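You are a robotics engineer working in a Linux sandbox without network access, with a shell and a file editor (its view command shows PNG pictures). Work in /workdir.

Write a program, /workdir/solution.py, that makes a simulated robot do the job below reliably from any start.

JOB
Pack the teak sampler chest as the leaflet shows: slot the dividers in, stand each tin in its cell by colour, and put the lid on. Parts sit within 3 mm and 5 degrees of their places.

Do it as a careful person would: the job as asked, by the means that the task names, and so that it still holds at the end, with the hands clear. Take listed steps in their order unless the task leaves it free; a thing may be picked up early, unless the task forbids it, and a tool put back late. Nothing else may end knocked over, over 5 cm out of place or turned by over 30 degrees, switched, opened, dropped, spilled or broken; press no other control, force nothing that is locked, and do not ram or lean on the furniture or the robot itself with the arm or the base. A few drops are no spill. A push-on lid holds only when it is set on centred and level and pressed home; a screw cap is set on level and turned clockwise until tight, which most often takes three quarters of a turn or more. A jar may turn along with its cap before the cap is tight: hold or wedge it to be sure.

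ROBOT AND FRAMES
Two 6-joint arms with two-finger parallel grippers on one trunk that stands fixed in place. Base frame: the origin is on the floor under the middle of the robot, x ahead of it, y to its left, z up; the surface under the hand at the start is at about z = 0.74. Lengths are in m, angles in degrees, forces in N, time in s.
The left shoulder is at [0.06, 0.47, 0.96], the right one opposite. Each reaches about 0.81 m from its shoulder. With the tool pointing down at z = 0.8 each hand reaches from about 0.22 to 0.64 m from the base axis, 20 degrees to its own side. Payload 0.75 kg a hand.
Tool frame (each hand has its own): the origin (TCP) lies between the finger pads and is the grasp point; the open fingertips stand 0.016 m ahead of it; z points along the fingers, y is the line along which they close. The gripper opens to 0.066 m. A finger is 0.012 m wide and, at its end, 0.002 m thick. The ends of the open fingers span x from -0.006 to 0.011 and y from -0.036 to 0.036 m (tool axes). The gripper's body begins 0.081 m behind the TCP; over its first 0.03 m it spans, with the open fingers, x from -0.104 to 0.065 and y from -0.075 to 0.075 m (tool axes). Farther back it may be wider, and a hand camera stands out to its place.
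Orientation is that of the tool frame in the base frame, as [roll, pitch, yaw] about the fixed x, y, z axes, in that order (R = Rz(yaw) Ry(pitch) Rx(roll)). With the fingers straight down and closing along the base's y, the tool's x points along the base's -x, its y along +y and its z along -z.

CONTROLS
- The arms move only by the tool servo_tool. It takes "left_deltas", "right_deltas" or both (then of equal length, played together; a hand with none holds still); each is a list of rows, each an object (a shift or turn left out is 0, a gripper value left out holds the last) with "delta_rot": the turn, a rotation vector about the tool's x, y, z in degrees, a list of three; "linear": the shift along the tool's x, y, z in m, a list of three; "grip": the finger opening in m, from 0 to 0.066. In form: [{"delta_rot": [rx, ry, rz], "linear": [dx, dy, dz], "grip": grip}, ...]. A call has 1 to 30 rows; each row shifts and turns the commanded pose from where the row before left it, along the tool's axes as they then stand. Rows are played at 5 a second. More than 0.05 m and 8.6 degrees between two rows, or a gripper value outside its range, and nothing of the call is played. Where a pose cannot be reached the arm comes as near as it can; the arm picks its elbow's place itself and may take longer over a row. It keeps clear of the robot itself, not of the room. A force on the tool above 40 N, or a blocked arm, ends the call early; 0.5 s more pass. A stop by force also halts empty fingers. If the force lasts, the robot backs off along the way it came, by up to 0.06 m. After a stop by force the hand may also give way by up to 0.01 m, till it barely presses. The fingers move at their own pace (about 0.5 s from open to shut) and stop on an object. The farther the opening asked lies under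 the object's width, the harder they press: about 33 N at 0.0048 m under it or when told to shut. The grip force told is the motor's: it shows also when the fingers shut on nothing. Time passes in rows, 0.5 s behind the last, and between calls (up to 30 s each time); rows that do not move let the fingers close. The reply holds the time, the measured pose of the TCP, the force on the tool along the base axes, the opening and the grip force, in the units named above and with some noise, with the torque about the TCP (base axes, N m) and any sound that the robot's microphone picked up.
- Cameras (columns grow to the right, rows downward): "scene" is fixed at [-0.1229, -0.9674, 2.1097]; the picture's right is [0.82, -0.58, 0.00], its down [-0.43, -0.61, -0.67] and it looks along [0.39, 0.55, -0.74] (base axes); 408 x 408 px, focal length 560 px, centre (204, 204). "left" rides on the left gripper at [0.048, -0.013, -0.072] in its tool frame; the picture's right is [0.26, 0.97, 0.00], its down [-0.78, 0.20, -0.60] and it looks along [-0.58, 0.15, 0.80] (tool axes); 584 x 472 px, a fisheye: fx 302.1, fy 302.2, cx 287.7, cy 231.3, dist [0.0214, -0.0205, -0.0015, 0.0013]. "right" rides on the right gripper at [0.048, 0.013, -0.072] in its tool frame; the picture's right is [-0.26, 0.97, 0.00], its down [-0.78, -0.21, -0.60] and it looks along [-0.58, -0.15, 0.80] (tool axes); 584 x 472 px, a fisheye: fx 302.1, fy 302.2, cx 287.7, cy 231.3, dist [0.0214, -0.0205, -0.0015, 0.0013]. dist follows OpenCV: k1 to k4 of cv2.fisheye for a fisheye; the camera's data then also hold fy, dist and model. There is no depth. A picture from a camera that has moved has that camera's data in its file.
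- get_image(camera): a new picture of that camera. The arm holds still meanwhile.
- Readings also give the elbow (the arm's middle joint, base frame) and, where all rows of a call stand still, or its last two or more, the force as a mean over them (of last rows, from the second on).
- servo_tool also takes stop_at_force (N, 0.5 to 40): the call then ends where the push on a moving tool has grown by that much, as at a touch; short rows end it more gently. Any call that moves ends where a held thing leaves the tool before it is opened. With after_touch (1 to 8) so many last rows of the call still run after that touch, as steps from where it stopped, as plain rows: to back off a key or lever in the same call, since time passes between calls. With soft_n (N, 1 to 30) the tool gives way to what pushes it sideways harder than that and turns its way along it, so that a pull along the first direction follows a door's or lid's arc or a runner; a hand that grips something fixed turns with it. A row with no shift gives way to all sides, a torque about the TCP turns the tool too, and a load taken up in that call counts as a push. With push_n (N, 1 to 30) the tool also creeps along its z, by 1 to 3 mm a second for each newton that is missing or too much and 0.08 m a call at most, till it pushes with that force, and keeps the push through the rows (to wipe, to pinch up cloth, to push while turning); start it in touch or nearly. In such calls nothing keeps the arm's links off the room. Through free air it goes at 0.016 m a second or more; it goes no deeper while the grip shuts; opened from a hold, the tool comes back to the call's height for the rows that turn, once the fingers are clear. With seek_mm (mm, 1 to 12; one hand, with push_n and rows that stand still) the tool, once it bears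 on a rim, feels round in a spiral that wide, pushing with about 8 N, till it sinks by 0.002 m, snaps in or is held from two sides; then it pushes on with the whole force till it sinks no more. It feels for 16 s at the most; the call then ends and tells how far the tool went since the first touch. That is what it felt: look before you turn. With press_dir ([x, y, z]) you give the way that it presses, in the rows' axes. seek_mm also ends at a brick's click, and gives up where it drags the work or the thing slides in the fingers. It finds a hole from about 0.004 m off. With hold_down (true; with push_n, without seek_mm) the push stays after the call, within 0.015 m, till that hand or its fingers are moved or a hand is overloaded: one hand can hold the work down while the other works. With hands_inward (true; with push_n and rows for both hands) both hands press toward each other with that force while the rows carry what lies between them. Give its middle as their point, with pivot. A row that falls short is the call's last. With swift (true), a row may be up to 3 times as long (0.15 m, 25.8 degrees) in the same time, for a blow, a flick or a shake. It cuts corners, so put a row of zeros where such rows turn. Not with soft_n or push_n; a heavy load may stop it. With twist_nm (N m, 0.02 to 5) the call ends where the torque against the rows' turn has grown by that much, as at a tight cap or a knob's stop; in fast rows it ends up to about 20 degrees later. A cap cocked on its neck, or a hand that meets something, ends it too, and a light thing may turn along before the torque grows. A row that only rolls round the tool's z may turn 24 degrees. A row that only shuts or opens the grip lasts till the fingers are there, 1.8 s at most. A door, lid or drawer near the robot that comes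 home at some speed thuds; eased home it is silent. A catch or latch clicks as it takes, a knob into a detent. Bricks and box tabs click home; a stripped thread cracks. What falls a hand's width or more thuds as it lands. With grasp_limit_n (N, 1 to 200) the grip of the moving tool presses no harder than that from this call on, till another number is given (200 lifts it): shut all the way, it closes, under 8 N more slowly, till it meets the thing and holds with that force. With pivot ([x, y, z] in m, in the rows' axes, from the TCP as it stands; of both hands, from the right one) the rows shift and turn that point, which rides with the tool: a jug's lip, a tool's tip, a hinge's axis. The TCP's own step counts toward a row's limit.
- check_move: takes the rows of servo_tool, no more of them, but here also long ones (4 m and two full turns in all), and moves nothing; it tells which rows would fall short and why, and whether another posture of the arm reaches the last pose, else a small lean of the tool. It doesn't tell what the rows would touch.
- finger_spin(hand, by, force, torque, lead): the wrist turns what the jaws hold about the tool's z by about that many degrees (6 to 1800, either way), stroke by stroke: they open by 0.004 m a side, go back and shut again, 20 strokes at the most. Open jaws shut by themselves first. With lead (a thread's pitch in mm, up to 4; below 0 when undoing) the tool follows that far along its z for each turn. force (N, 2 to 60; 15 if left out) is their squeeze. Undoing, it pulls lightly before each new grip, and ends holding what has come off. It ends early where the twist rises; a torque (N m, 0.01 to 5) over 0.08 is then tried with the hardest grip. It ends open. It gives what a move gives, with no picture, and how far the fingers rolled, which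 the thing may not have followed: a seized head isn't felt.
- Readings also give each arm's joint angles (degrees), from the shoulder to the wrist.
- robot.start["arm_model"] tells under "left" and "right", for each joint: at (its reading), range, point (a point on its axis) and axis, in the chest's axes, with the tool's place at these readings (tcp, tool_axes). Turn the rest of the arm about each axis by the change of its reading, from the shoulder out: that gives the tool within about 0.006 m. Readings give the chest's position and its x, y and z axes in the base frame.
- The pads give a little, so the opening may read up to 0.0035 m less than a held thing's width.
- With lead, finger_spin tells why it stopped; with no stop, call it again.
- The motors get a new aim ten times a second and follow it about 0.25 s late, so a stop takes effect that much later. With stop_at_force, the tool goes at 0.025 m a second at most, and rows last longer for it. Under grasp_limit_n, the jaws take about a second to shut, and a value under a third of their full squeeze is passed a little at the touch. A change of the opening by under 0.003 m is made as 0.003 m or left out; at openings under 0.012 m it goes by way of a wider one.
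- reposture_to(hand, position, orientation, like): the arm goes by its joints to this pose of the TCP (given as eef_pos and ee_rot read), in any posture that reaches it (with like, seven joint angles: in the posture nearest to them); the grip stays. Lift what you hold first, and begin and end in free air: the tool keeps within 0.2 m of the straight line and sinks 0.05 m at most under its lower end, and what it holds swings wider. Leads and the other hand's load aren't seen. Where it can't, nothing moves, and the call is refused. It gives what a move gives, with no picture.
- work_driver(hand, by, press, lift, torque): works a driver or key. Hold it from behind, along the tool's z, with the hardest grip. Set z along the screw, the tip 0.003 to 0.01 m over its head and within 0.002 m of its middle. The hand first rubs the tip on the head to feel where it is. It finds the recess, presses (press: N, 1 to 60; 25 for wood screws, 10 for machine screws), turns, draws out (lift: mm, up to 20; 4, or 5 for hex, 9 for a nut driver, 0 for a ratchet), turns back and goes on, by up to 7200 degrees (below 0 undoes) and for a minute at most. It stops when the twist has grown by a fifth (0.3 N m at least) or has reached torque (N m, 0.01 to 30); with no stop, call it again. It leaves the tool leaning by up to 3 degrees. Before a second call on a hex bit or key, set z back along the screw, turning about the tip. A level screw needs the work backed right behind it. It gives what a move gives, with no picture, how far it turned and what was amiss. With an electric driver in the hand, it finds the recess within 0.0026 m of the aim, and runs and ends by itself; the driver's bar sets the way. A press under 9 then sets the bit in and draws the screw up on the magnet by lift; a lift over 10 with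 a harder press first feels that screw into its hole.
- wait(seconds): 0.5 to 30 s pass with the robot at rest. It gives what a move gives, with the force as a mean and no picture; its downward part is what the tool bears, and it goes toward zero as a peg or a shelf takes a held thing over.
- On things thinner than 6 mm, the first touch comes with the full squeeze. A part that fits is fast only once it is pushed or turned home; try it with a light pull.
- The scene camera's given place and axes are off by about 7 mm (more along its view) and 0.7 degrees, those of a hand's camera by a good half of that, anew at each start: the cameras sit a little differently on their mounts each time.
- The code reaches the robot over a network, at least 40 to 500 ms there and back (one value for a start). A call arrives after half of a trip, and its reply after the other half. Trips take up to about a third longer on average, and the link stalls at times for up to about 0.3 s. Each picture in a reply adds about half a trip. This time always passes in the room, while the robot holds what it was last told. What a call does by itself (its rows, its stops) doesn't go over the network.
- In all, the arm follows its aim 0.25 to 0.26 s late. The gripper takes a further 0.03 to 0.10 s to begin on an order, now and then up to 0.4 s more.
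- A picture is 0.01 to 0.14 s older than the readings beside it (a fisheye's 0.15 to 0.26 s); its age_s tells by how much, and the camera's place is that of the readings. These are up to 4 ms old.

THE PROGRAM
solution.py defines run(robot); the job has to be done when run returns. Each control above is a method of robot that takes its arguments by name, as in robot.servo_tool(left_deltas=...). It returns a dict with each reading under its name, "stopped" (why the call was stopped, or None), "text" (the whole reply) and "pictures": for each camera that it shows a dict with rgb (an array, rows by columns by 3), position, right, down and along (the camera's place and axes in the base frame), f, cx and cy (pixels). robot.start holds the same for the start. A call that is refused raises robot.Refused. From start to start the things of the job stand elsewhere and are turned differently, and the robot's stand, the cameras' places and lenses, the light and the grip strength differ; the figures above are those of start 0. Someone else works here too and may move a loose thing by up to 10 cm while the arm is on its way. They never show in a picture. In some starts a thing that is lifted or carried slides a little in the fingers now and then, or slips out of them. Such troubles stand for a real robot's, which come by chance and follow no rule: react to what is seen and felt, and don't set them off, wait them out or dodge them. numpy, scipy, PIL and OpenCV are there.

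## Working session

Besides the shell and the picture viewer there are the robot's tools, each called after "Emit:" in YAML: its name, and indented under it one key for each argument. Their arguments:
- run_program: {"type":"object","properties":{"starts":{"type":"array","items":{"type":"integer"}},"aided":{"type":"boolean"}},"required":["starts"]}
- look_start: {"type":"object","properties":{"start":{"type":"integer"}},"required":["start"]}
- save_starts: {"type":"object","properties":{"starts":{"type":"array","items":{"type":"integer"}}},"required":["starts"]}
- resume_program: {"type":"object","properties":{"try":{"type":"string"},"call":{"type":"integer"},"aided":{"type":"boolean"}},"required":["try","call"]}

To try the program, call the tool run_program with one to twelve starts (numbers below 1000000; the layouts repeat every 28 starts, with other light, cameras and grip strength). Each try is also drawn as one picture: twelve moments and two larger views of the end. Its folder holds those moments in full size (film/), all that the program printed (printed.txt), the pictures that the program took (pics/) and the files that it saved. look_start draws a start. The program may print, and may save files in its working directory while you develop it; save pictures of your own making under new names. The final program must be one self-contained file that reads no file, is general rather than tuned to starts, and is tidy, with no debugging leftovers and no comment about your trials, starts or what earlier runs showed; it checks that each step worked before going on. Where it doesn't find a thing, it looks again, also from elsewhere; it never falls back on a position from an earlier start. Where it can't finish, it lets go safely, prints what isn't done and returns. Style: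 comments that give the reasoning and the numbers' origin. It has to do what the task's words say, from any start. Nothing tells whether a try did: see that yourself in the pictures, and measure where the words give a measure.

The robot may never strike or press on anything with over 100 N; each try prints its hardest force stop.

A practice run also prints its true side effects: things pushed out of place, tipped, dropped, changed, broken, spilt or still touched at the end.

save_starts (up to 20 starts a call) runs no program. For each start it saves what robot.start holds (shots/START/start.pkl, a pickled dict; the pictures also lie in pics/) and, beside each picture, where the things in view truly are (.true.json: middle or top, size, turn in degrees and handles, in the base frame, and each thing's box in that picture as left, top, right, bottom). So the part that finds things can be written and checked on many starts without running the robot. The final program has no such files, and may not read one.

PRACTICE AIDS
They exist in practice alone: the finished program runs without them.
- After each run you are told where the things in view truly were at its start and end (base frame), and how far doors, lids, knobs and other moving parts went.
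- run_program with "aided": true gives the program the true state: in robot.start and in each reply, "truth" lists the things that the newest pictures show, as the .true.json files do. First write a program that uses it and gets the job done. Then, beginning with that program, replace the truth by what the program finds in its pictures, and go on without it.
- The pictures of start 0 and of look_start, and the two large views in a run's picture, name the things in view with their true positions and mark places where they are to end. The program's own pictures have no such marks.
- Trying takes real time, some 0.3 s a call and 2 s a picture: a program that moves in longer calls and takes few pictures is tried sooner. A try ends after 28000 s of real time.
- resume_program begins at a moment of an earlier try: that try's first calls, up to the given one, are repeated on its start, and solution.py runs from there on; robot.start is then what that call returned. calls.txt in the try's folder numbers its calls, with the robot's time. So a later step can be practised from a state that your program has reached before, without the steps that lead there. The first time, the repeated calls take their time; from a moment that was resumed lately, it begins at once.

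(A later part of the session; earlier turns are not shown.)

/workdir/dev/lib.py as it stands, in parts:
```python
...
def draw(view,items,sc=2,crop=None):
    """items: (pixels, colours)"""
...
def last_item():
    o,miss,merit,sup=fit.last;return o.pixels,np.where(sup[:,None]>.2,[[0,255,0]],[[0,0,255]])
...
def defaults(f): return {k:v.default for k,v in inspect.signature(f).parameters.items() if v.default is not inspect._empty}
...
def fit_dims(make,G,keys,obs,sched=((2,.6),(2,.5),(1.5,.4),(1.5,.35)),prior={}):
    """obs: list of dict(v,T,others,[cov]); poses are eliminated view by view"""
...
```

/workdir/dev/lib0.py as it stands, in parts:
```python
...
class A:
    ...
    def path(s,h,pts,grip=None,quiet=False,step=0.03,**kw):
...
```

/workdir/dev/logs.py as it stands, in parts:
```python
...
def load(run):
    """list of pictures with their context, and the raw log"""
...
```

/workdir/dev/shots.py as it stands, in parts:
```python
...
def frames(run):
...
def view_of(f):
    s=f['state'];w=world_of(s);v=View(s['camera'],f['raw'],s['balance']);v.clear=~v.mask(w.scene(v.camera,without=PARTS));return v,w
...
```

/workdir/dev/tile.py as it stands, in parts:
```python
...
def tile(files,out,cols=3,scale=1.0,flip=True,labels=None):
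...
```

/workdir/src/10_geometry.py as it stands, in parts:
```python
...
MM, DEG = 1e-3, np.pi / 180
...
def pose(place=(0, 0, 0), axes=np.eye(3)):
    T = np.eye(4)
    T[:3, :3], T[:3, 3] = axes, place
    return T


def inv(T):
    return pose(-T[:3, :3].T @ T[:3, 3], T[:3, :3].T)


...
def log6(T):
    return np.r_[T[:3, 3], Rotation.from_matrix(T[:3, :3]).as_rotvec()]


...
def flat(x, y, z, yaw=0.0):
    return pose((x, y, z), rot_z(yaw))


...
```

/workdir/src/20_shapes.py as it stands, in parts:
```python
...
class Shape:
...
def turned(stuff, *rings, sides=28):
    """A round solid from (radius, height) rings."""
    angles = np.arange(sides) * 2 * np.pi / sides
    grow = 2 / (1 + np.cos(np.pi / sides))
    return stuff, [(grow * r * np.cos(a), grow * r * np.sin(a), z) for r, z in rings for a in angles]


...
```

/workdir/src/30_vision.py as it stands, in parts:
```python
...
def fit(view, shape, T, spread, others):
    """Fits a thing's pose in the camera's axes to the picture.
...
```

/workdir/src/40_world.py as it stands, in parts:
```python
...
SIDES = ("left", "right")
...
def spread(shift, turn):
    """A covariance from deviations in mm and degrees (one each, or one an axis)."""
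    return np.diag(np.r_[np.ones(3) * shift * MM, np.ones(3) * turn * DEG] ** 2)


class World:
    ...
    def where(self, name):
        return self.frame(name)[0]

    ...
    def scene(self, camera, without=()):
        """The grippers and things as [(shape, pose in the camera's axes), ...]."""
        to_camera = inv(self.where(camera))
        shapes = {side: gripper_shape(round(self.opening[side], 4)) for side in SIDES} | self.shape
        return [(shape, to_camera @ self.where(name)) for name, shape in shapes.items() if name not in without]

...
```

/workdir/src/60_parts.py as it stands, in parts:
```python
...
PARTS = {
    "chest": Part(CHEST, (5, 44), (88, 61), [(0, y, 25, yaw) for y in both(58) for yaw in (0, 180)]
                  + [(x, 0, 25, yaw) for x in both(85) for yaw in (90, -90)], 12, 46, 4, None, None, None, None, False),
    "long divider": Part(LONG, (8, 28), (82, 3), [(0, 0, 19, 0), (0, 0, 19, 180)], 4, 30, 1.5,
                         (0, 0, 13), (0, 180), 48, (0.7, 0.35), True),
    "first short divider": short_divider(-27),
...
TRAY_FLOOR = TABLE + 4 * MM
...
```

View /workdir/out/t.png

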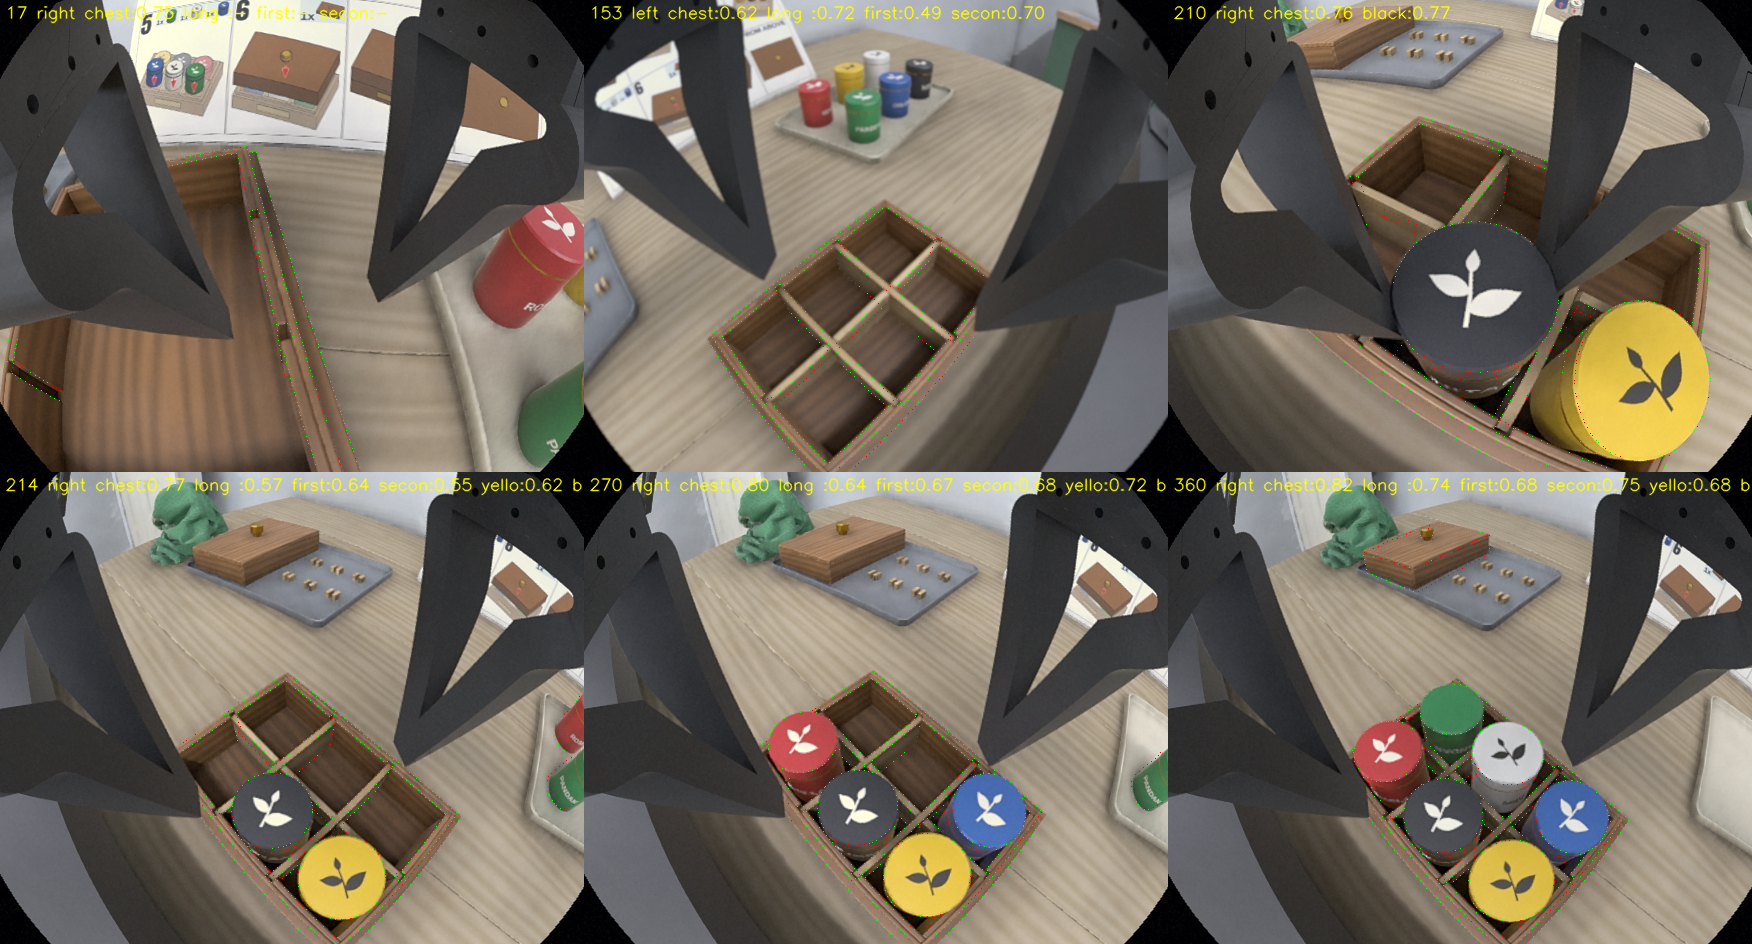

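```bash
cd /workdir; cat > dev/trace.py <<'EOF'
# trace.py RUN from to side name : readings and a thing's true place, call by call
import sys,pickle,numpy as np
log=pickle.load(open(f'/workdir/runs/{sys.argv[1]}/log.pkl','rb'));c=-1;h=sys.argv[4]
for n,kw,r in log:
    if n=='note': continue
    c+=1
    if int(sys.argv[2])<=c<=int(sys.argv[3]):
        print(c,n[:6],len(kw.get(h+'_deltas',[])),r.get('time'),r.get(h+'_eef_pos'),r.get(h+'_ee_rot'),r.get(h+'_grip_width'),r.get(h+'_contact_force'),[(t['centre'],t['yaw'],*[(k,t[k]) for k in t if k not in('name','centre','yaw','box','size','boxes')]) for t in r.get('truth',[]) if t['name'] in sys.argv[5:]])
EOF
python3 dev/trace.py 012_start9 207 213 right 'smoked tin' 'teak chest'; python3 dev/trace.py 012_start9 263 269 right 'oolong tin' 'teak chest'; python3 dev/trace.py 012_start9 322 330 right 'pandan tin'; python3 dev/shots.py 012_start9 "[322,327,329,333,336,346]" 3 1
```

```text
207 servo_ 3 278.2 [0.2879, -0.0187, 0.8164] [176.6, -5.7, -135.7] 0.0435 [5.5, 8.5, -2.8] [([0.305, -0.014, 0.764], 89.0, ('tilt', 0), ('foot_top_z', [0.74, 0.788])), ([0.277, -0.013, 0.785], -54.0, ('tilt', 2), ('foot_top_z', [0.755, 0.815]))]
208 get_im 0 None None None None None [([0.305, -0.014, 0.764], 89.0, ('tilt', 0), ('foot_top_z', [0.74, 0.788])), ([0.277, -0.013, 0.785], -54.0, ('tilt', 2), ('foot_top_z', [0.755, 0.815]))]
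209 servo_ 5 280.1 [0.2868, -0.0199, 0.8135] [176.9, -6.0, -135.8] 0.0435 [-2.2, -5.9, 7.5] [([0.305, -0.014, 0.764], 89.0, ('tilt', 0), ('foot_top_z', [0.74, 0.788])), ([0.277, -0.015, 0.782], -54.0, ('tilt', 2), ('foot_top_z', [0.752, 0.812]))]
210 get_im 0 None None None None None [([0.305, -0.014, 0.764], 89.0, ('tilt', 0), ('foot_top_z', [0.74, 0.788])), ([0.277, -0.015, 0.782], -54.0, ('tilt', 2), ('foot_top_z', [0.752, 0.812]))]
211 servo_ 3 282.0 [0.2862, -0.0211, 0.8085] [177.1, -6.5, -135.8] 0.0614 [-0.2, -0.8, 1.2] [([0.305, -0.014, 0.764], 89.0, ('tilt', 0), ('foot_top_z', [0.74, 0.788])), ([0.276, -0.015, 0.781], -55.0, ('tilt', 0), ('foot_top_z', [0.752, 0.81]))]
212 servo_ 7 284.0 [0.2848, -0.0221, 0.8615] [177.0, -6.8, -135.3] 0.0614 [-0.6, -1.0, -4.8] [([0.305, -0.014, 0.764], 89.0, ('tilt', 0), ('foot_top_z', [0.74, 0.788])), ([0.276, -0.015, 0.781], -55.0, ('tilt', 0), ('foot_top_z', [0.752, 0.81]))]
213 servo_ 5 285.7 [0.2836, -0.0424, 0.9011] [176.6, -3.2, -119.2] 0.0659 [5.7, 12.0, -0.8] [([0.305, -0.014, 0.764], 89.0, ('tilt', 0), ('foot_top_z', [0.74, 0.788])), ([0.276, -0.015, 0.781], -55.0, ('tilt', 0), ('foot_top_z', [0.752, 0.81]))]
263 servo_ 3 345.2 [0.3387, -0.0724, 0.8216] [177.4, -5.3, -139.1] 0.0432 [1.4, 1.8, 3.0] [([0.305, -0.014, 0.764], 89.0, ('tilt', 0), ('foot_top_z', [0.74, 0.788])), ([0.33, -0.068, 0.79], -82.0, ('tilt', 3), ('foot_top_z', [0.76, 0.821]))]
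264 get_im 0 None None None None None [([0.305, -0.014, 0.764], 89.0, ('tilt', 0), ('foot_top_z', [0.74, 0.788])), ([0.33, -0.068, 0.79], -82.0, ('tilt', 3), ('foot_top_z', [0.76, 0.821]))]
265 servo_ 5 347.1 [0.3373, -0.0737, 0.8136] [177.6, -5.7, -139.2] 0.0432 [2.3, 1.2, 10.6] [([0.305, -0.014, 0.764], 89.0, ('tilt', 0), ('foot_top_z', [0.74, 0.788])), ([0.328, -0.069, 0.782], -82.0, ('tilt', 3), ('foot_top_z', [0.751, 0.813]))]
266 get_im 0 None None None None None [([0.305, -0.014, 0.764], 89.0, ('tilt', 0), ('foot_top_z', [0.74, 0.788])), ([0.328, -0.069, 0.782], -82.0, ('tilt', 3), ('foot_top_z', [0.751, 0.813]))]
267 servo_ 3 348.9 [0.3359, -0.0749, 0.8092] [177.7, -6.2, -139.2] 0.0614 [-1.9, -2.7, 1.9] [([0.305, -0.014, 0.764], 89.0, ('tilt', 0), ('foot_top_z', [0.74, 0.788])), ([0.327, -0.07, 0.781], -81.0, ('tilt', 0), ('foot_top_z', [0.752, 0.81]))]
268 servo_ 7 350.9 [0.3331, -0.0754, 0.8643] [177.4, -6.4, -139.1] 0.0614 [0.7, -1.8, -5.2] [([0.305, -0.014, 0.764], 89.0, ('tilt', 0), ('foot_top_z', [0.74, 0.788])), ([0.327, -0.07, 0.781], -81.0, ('tilt', 0), ('foot_top_z', [0.752, 0.81]))]
269 servo_ 6 352.8 [0.2815, -0.0424, 0.9013] [176.7, -3.5, -119.0] 0.0659 [0.0, -0.4, -4.6] [([0.305, -0.014, 0.764], 89.0, ('tilt', 0), ('foot_top_z', [0.74, 0.788])), ([0.327, -0.07, 0.781], -81.0, ('tilt', 0), ('foot_top_z', [0.752, 0.81]))]
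322 get_im 0 None None None None None [([0.49, -0.206, 0.773], -114.0, ('tilt', 0), ('foot_top_z', [0.744, 0.802]))]
323 servo_ 3 425.6 [0.4936, -0.2098, 0.8033] [177.0, -2.3, -149.5] 0.0432 [1.0, 0.2, 7.7] [([0.49, -0.205, 0.773], -114.0, ('tilt', 0), ('foot_top_z', [0.744, 0.802]))]
324 servo_ 8 427.9 [0.4925, -0.2098, 0.8793] [176.7, -2.7, -148.8] 0.0 [-2.4, -0.8, -0.4] [([0.448, -0.109, 0.769], 147.0, ('tilt', 180), ('foot_top_z', [0.74, 0.798]))]
325 repost 0 428.7 [0.4925, -0.2096, 0.8793] [176.7, -2.6, -148.8] 0.0 [4.6, 1.7, 1.2] [([0.448, -0.109, 0.769], 147.0, ('tilt', 180), ('foot_top_z', [0.74, 0.798]))]
326 servo_ 6 430.5 [0.4199, -0.2183, 0.9935] [176.7, -2.9, -148.4] 0.0659 [10.2, 6.4, 1.8] [([0.448, -0.109, 0.769], 147.0, ('tilt', 180), ('foot_top_z', [0.74, 0.798]))]
327 get_im 0 None None None None None [([0.448, -0.109, 0.769], 147.0, ('tilt', 180), ('foot_top_z', [0.74, 0.798]))]
328 servo_ 7 433.0 [0.4521, -0.1147, 0.8825] [175.8, -3.1, -135.3] 0.0659 [-11.7, -10.0, -1.0] [([0.448, -0.109, 0.769], 147.0, ('tilt', 180), ('foot_top_z', [0.74, 0.798]))]
329 get_im 0 None None None None None [([0.448, -0.109, 0.769], 147.0, ('tilt', 180), ('foot_top_z', [0.74, 0.798]))]
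330 servo_ 7 435.3 [0.4538, -0.1134, 0.8253] [175.7, -2.7, -137.3] 0.0659 [1.5, 1.3, 3.5] [([0.448, -0.109, 0.769], 147.0, ('tilt', 180), ('foot_top_z', [0.74, 0.798]))]
```

View /workdir/out/t.png

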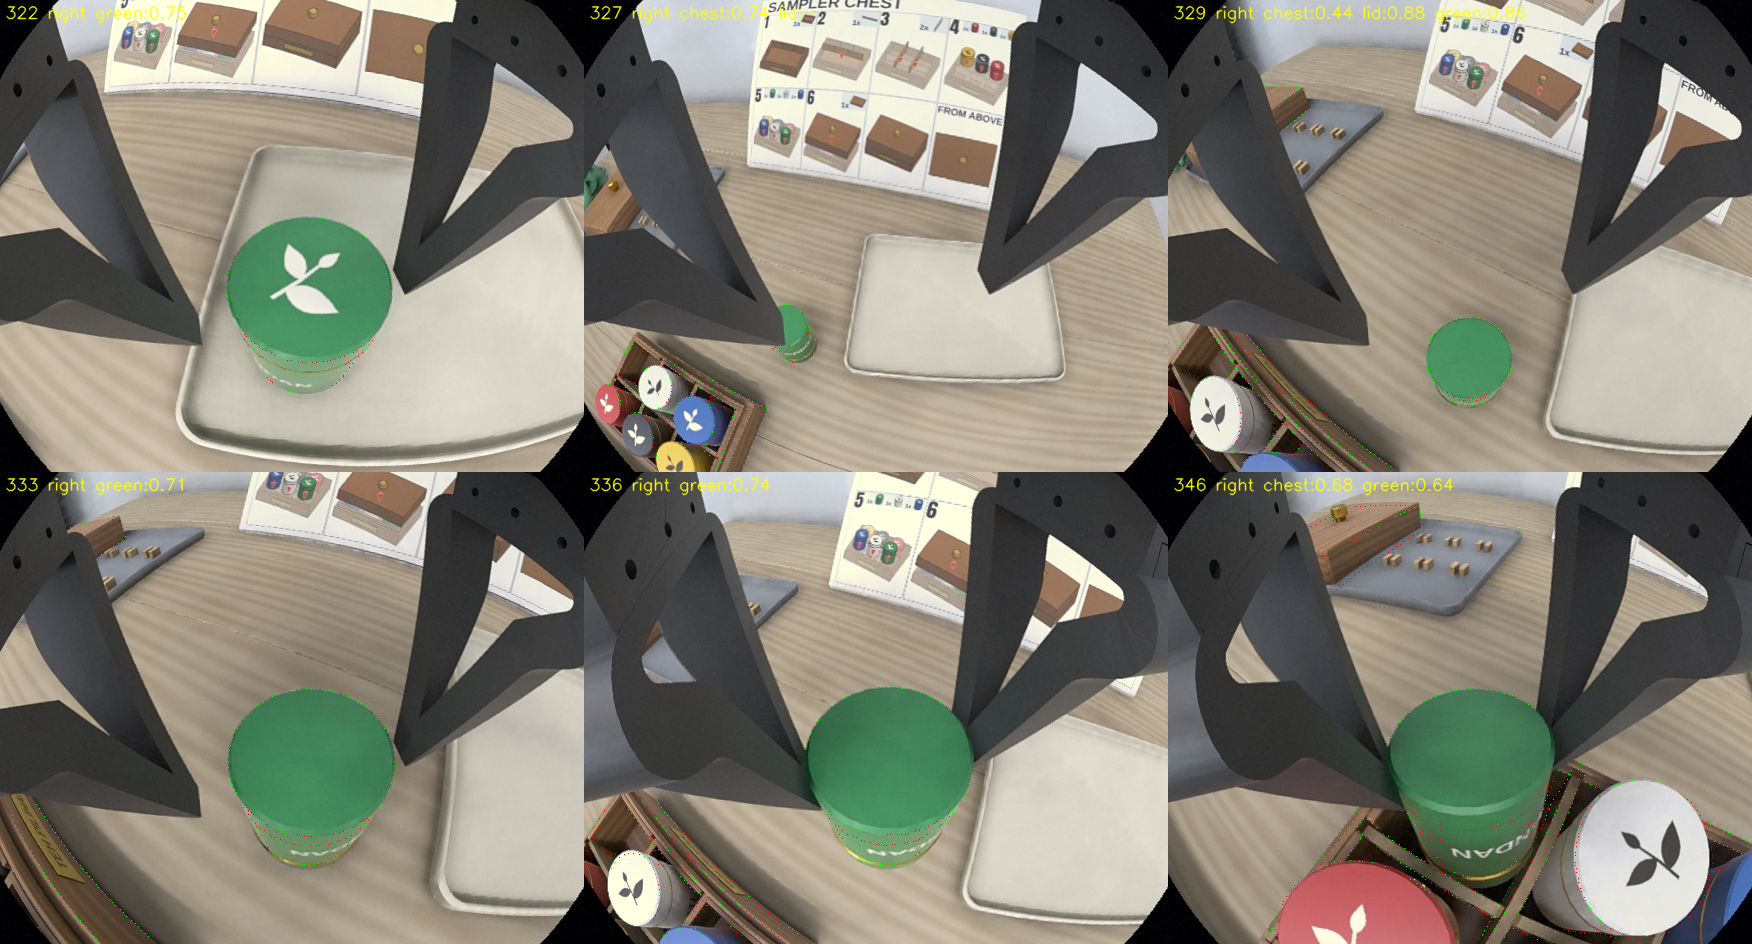

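```bash
cd /workdir; python3 - <<'EOF'
import sys;sys.path.insert(0,'/workdir/dev')
from shots import *
F=frames('012_start9');ims=[]
for c,(x,y) in ((164,(290,170)),(322,(275,170)),(336,(280,170)),(296,(290,170)),(160,(290,170)),(193,(290,170))):
    f=F[c];v,w=view_of(f);ims.append(draw(v,[],3,((x,y),600,720)))
tile(ims,'/workdir/out/t.png',3,1,flip=False)
EOF
cat dev/param_shapes.py | tail -15; cat dev/parts1.py
```

```text
def short_shape(L=55, t=2, H=32, nw=2.55, nd=16):
    return Shape(box(BIRCH, both(L), both(t), (nd, H)),
                 *[box(BIRCH, (s * nw, s * L), both(t), (0, H)) for s in (-1, 1)])


def lid_shape(L=91, W=64, H=40, r0=9, r1=11, r2=9, z1=54, z2=60, z3=62):
    return Shape(box(TEAK, both(L), both(W), (0, H)),
                 turned(BRASS, (r0, H - 1), (r0, z1), sides=16), turned(BRASS, (r1, z1), (r1, z2), (r2, z3), sides=16))


def tin_shape(stuff, r0=21.5, r1=22.5, z1=46, H=58):
    return Shape(turned(stuff, (r0, 0), (r0, z1)), turned(stuff, (r1, z1), (r1, H)))


from lib import *
obs={k:[] for k in ('tin','long','short','lid')};ims=[]
for s in (0,2,6,9,13,20):
    P=views(f'007_start{s}');w=calibrated(P);row=[]
    for i,p in enumerate(P):
        if p['tag'] not in ('tins','divs','lid'): continue
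        feed(w,p);v=V(p);w.shape={};v.clear=~v.mask(w.scene(v.camera));names=[];w.shape={}
        for k,t in enumerate(p['all']):
            n=t['name'];kind='tin' if n in TIN else {'long divider':'long','short divider':'short','teak lid':'lid'}.get(n)
            if not kind: continue
            key=n+str(k*(kind=='short'));w.shape[key]=tin_shape(TIN[n]) if n in TIN else globals()[kind+'_shape']();w.put(key,true_pose(t),spread([1,1,.3],[.3,.3,.1 if n in TIN else .5]));names.append((key,kind))
        it=[]
        for key,kind in names:
            if (kind=='tin')!=(p['tag']=='tins'): continue
            r=w.sight(v,key)
            if r is None: continue
            it.append(last_item());row.append(f'{key[:3]} {r.share:.2f}')
            obs[kind].append(dict(v=v,T=r.pose,others=w.scene(v.camera,[key]),prior=w.doubt(v.camera,key)+spread(.6,.3),key=key,share=r.share))
        row.append('|')
        if s==int(sys.argv[1]): ims.append(draw(v,it,1)[70:])
    print(s,' '.join(row))
tile(ims[:12],'out/t.png',4,.85,flip=False)
if len(sys.argv)>2:
    for kind in ('long','short','lid'):
        f=globals()[kind+'_shape'];G=defaults(f);fit_dims(f,G,list(G),[o for o in obs[kind] if o['share']>.3][::2],sched=((4,1.5),(3,1),(2,.6),(1.5,.4)),prior=dict(L=100))
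    for n in ('oolong tin','pandan tin','ginger tin'):
        f=lambda **g:tin_shape(TIN[n],**g);G=defaults(tin_shape);fit_dims(f,G,list(G),[o for o in obs['tin'] if o['key'][:-1]==n],sched=((3,1),(2,.6),(1.5,.4)),prior=dict(H=100))
```

View /workdir/out/t.png

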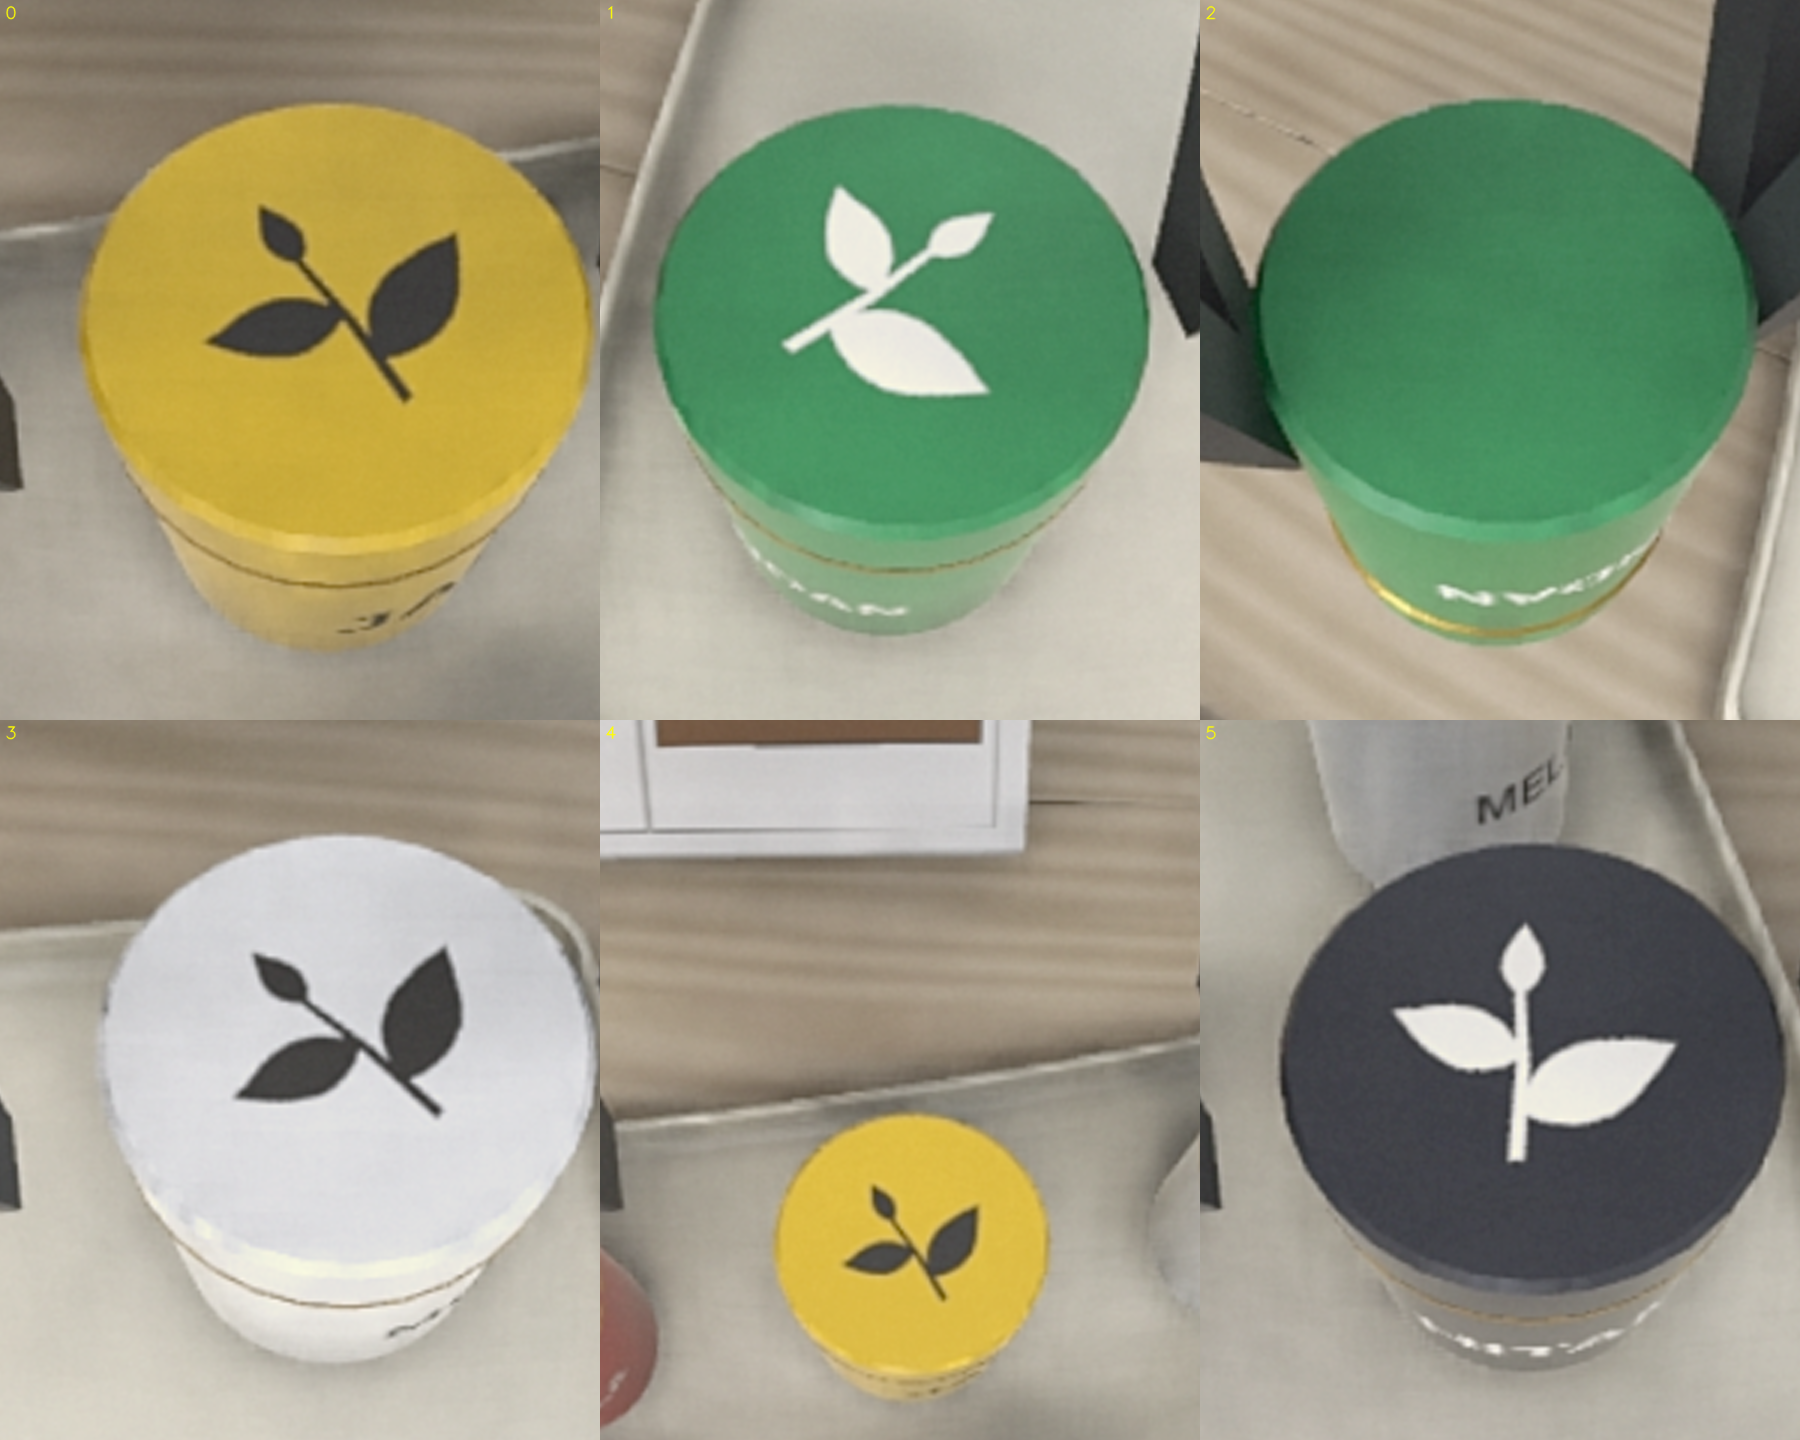

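```bash
cd /workdir; cat > dev/tinfit.py <<'EOF'
import sys;sys.path.insert(0,'/workdir/dev')
from shots import *
def tin2(stuff,r0=21.8,r1=22.5,z1=46,H=58,c0=1.,c1=1.):
    return Shape(turned(stuff,(r0-c0,0),(r0,c0),(r0,z1)),turned(stuff,(r1,z1),(r1,H-c1),(r1-c1,H)))
obs=[]
for run in ('012_start2','012_start5','012_start9'):
    for c,f in frames(run).items():
        if 'state' not in f: continue
        for e in f['see']:
            n=e['thing']
            if 'tin' in n and e['sighting'] and e['sighting']['points']>100 and f['state']['parent'][n] is None and n in f['state']['known'] and not(run=='012_start9' and c>323):
                v,w=view_of(f);T=w.where(n);T=inv(w.where(v.camera))@flat(*T[:2,3],TRAY_FLOOR,np.arctan2(*(T[:2,3]-w.where(v.camera)[:2,3])[::-1]))
                obs.append(dict(v=v,T=T,others=w.scene(v.camera,[n]),key=n,run=run,prior=spread((2,2,.1),(.05,.05,.05))))
print(len(obs))
def test(make):
    R={}
    for o in obs[::2]:
        r=fit(o['v'],make(PARTS[o['key']].shape.stuff[0]),o['T'],spread(2,(2,2,.1)),o['others'])
        if r: R.setdefault(o['key'],[]).append(np.r_[log6(inv(o['T'])@r.pose)[:5]/[MM,MM,MM,DEG,DEG],r.share])
    for k,v in R.items(): print('  ',k,len(v),np.median(v,0).round(2),np.std(v,0).round(2))
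if __name__=='__main__':
    test(tin_shape);print();test(tin2)
    for n in ('yellow tin','red tin','green tin','blue tin'):
        f=lambda **g:tin2(PARTS[n].shape.stuff[0],**g);G=defaults(tin2);fit_dims(f,G,['r0','r1','H','c0','c1'],[dict(o) for o in obs if o['key']==n],sched=((3,1),(2,.6),(1.5,.4)),prior=dict(H=100))
EOF
python3 dev/tinfit.py
```

```text
56
   yellow tin 6 [-0.03 -0.12 -0.97 -0.27 -0.28  0.71] [1.75 0.16 0.39 0.12 2.44 0.05]
   black tin 3 [-0.12 -0.31 -0.2  -0.12 -0.06  0.67] [0.41 0.34 0.11 0.17 0.23 0.03]
   red tin 7 [ 0.01  0.03 -0.18  0.01 -0.21  0.7 ] [0.06 0.12 0.51 0.1  0.18 0.06]
   blue tin 4 [ 0.15 -0.42 -0.76 -0.26 -0.28  0.58] [2.34 0.33 0.55 0.08 2.88 0.07]
   white tin 4 [-0.02  0.03 -0.07  0.06 -0.27  0.69] [0.11 0.06 0.46 0.17 0.12 0.08]
   green tin 4 [ 0.04  0.03 -0.73  0.07 -0.22  0.71] [0.92 0.17 0.25 0.23 1.15 0.03]

   yellow tin 6 [-0.29 -0.14 -0.02 -0.31  0.24  0.7 ] [0.55 0.19 0.44 0.16 1.21 0.03]
   black tin 3 [-0.22 -0.36  0.78 -0.11  0.03  0.66] [0.26 0.33 0.16 0.14 0.26 0.02]
   red tin 7 [-0.15 -0.04  0.86  0.04 -0.07  0.69] [0.26 0.18 0.46 0.27 0.1  0.03]
   blue tin 4 [ 2.63 -0.43  0.2  -0.16 -3.23  0.58] [2.89 0.47 1.15 0.3  3.42 0.08]
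   white tin 4 [-0.01 -0.06  0.74  0.01 -0.08  0.75] [0.17 0.09 0.46 0.2  0.09 0.05]
   green tin 4 [0.07 0.1  0.01 0.16 0.15 0.72] [1.   0.18 0.14 0.21 1.36 0.05]
{'r0': 21.27, 'r1': 22.33, 'z1': 46, 'H': 58.0, 'c0': -0.99, 'c1': 1.45} bias [0.62 0.  ] 0.661
{'r0': 21.27, 'r1': 22.26, 'z1': 46, 'H': 58.0, 'c0': -0.36, 'c1': 1.15} bias [0.31 0.  ] 0.391
{'r0': 21.06, 'r1': 22.12, 'z1': 46, 'H': 58.0, 'c0': -0.24, 'c1': 0.84} bias [0.4 0. ] 0.252
{'r0': 21.99, 'r1': 22.87, 'z1': 46, 'H': 58.0, 'c0': -0.93, 'c1': 0.86} bias [-0.58  0.  ] 0.771
{'r0': 22.26, 'r1': 22.97, 'z1': 46, 'H': 58.0, 'c0': 0.0, 'c1': 0.97} bias [-0.45  0.  ] 0.407
{'r0': 22.17, 'r1': 22.93, 'z1': 46, 'H': 58.0, 'c0': 0.07, 'c1': 0.91} bias [-0.32  0.  ] 0.186
{'r0': 21.74, 'r1': 22.63, 'z1': 46, 'H': 58.0, 'c0': -0.85, 'c1': 0.75} bias [-0.47  0.  ] 0.424
{'r0': 22.11, 'r1': 22.77, 'z1': 46, 'H': 58.0, 'c0': 0.1, 'c1': 0.61} bias [-0.78  0.  ] 0.297
{'r0': 21.8, 'r1': 22.62, 'z1': 46, 'H': 58.0, 'c0': 1.09, 'c1': 0.36} bias [-0.38  0.  ] 0.176
{'r0': 22.06, 'r1': 23.26, 'z1': 46, 'H': 58.0, 'c0': 0.83, 'c1': 3.06} bias [-0.77  0.  ] 0.969
{'r0': 21.74, 'r1': 23.26, 'z1': 46, 'H': 58.0, 'c0': 0.97, 'c1': 2.31} bias [-0.95  0.  ] 0.366
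{'r0': 21.47, 'r1': 22.87, 'z1': 46, 'H': 58.0, 'c0': 1.0, 'c1': 1.49} bias [-0.41  0.  ] 0.149
```

```bash
cd /workdir; cat > dev/tinfit2.py <<'EOF'
import sys;sys.path.insert(0,'/workdir/dev')
from shots import *
obs=[]
for run in ('012_start0','012_start2','012_start5','012_start9'):
    F=frames(run)
    for c,f in F.items():
        if 'state' not in f: continue
        for e in f['see']:
            n=e['thing']
            if 'tin' in n and f['state']['parent'][n] in SIDES and f['prev']['parent'][n] is None and not(run=='012_start9' and c>323):
                for k in [k for k in F if c<=k<c+16]:
                    if F[k]['state']['parent'][n] in SIDES:
                        v,w=view_of(F[k]);obs.append(dict(v=v,T=e['before'],others=w.scene(v.camera,[n]),key=n,run=run,c=k))
def test(make,draws=False):
    R={};ims=[]
    for o in obs:
        r=fit(o['v'],make(PARTS[o['key']].shape.stuff[0]),o['T'],spread(2,(2,2,.1)),o['others'])
        if r:
            eye=inv(o['T'])[:3,3];A=o['T']@flat(0,0,0,np.arctan2(eye[1],eye[0]));D=inv(A)@r.pose@inv(o['T'])@A
            R.setdefault(o['key'],[]).append(np.r_[log6(D)[:5]/[MM,MM,MM,DEG,DEG],r.share])
            if draws: ims.append(draw(o['v'],[last_item()],2,((290,170),420,440)))
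    for k,v in R.items(): print('  ',k,len(v),np.median(v,0).round(1),np.std(v,0).round(1))
    if draws: tile(ims[::max(1,len(ims)//15)][:15],'/workdir/out/t.png',5,.9,flip=False)
test(tin_shape,True);print()
test(lambda c:Shape(turned(c,(21.3,.4),(21.7,46)),turned(c,(22.6,46),(22.1,57.5))));print()
test(lambda c:Shape(turned(c,(20.7,0),(21.7,1),(21.7,46)),turned(c,(22.5,46),(22.5,57),(21.5,58))))
EOF
python3 dev/tinfit2.py
```

```text
   yellow tin 26 [ 0.8 -0.1  1.  -0.1 -0.4  0.7] [0.8 0.2 0.5 0.2 0.7 0.1]
   black tin 20 [-1.6 -0.1 -0.2 -0.3  0.9  0.6] [1.8 0.4 0.9 0.5 1.4 0.1]
   red tin 20 [ 0.   0.1 -0.   0.1 -0.1  0.7] [0.6 0.3 0.5 0.3 0.4 0.1]
   blue tin 19 [-0.5 -0.5  0.5 -0.5  0.2  0.6] [1.8 0.5 0.8 0.6 1.5 0.1]
   white tin 20 [ 0.  -0.1  0.9 -0.  -0.   0.8] [0.7 0.4 0.3 0.4 0.5 0.1]
   green tin 12 [-0.1  0.   1.5  0.  -0.3  0.7] [0.7 0.2 1.2 0.3 0.5 0.1]

   yellow tin 26 [ 1.  -0.1  2.4 -0.1 -0.1  0.7] [0.5 0.2 0.5 0.2 0.7 0.1]
   black tin 20 [-1.4 -0.2  0.9 -0.3  1.3  0.6] [1.8 0.6 0.8 0.8 1.5 0.1]
   red tin 20 [0.9 0.1 1.5 0.2 0.1 0.7] [0.7 0.3 0.4 0.3 0.4 0.1]
   blue tin 19 [-2.4 -0.5  1.6 -0.6  2.3  0.6] [2.4 0.6 1.1 0.7 1.8 0.1]
   white tin 20 [ 0.2 -0.3  2.2 -0.3  0.3  0.7] [1.2 0.5 0.5 0.5 0.9 0.1]
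   green tin 12 [ 0.4 -0.   2.3  0.   0.1  0.7] [1.2 0.2 1.  0.3 0.9 0.1]

   yellow tin 26 [ 0.6 -0.1  1.9 -0.1 -0.6  0.8] [0.5 0.2 0.5 0.2 0.7 0.1]
   black tin 20 [-0.8 -0.2  0.  -0.5  0.2  0.6] [1.7 0.5 0.9 0.7 2.1 0.1]
   red tin 20 [ 0.5  0.   1.1 -0.  -0.3  0.8] [0.8 0.5 0.3 0.6 1.  0.1]
   blue tin 19 [-2.6 -0.4  0.8 -0.4  0.7  0.6] [2.5 1.1 1.6 1.5 2.6 0.1]
   white tin 20 [-0.2 -0.1  1.6 -0.2 -0.2  0.8] [2.  0.4 0.3 0.4 2.4 0.1]
   green tin 12 [ 0.1 -0.   2.2  0.  -0.3  0.8] [1.5 0.5 1.1 0.6 1.9 0.1]
```

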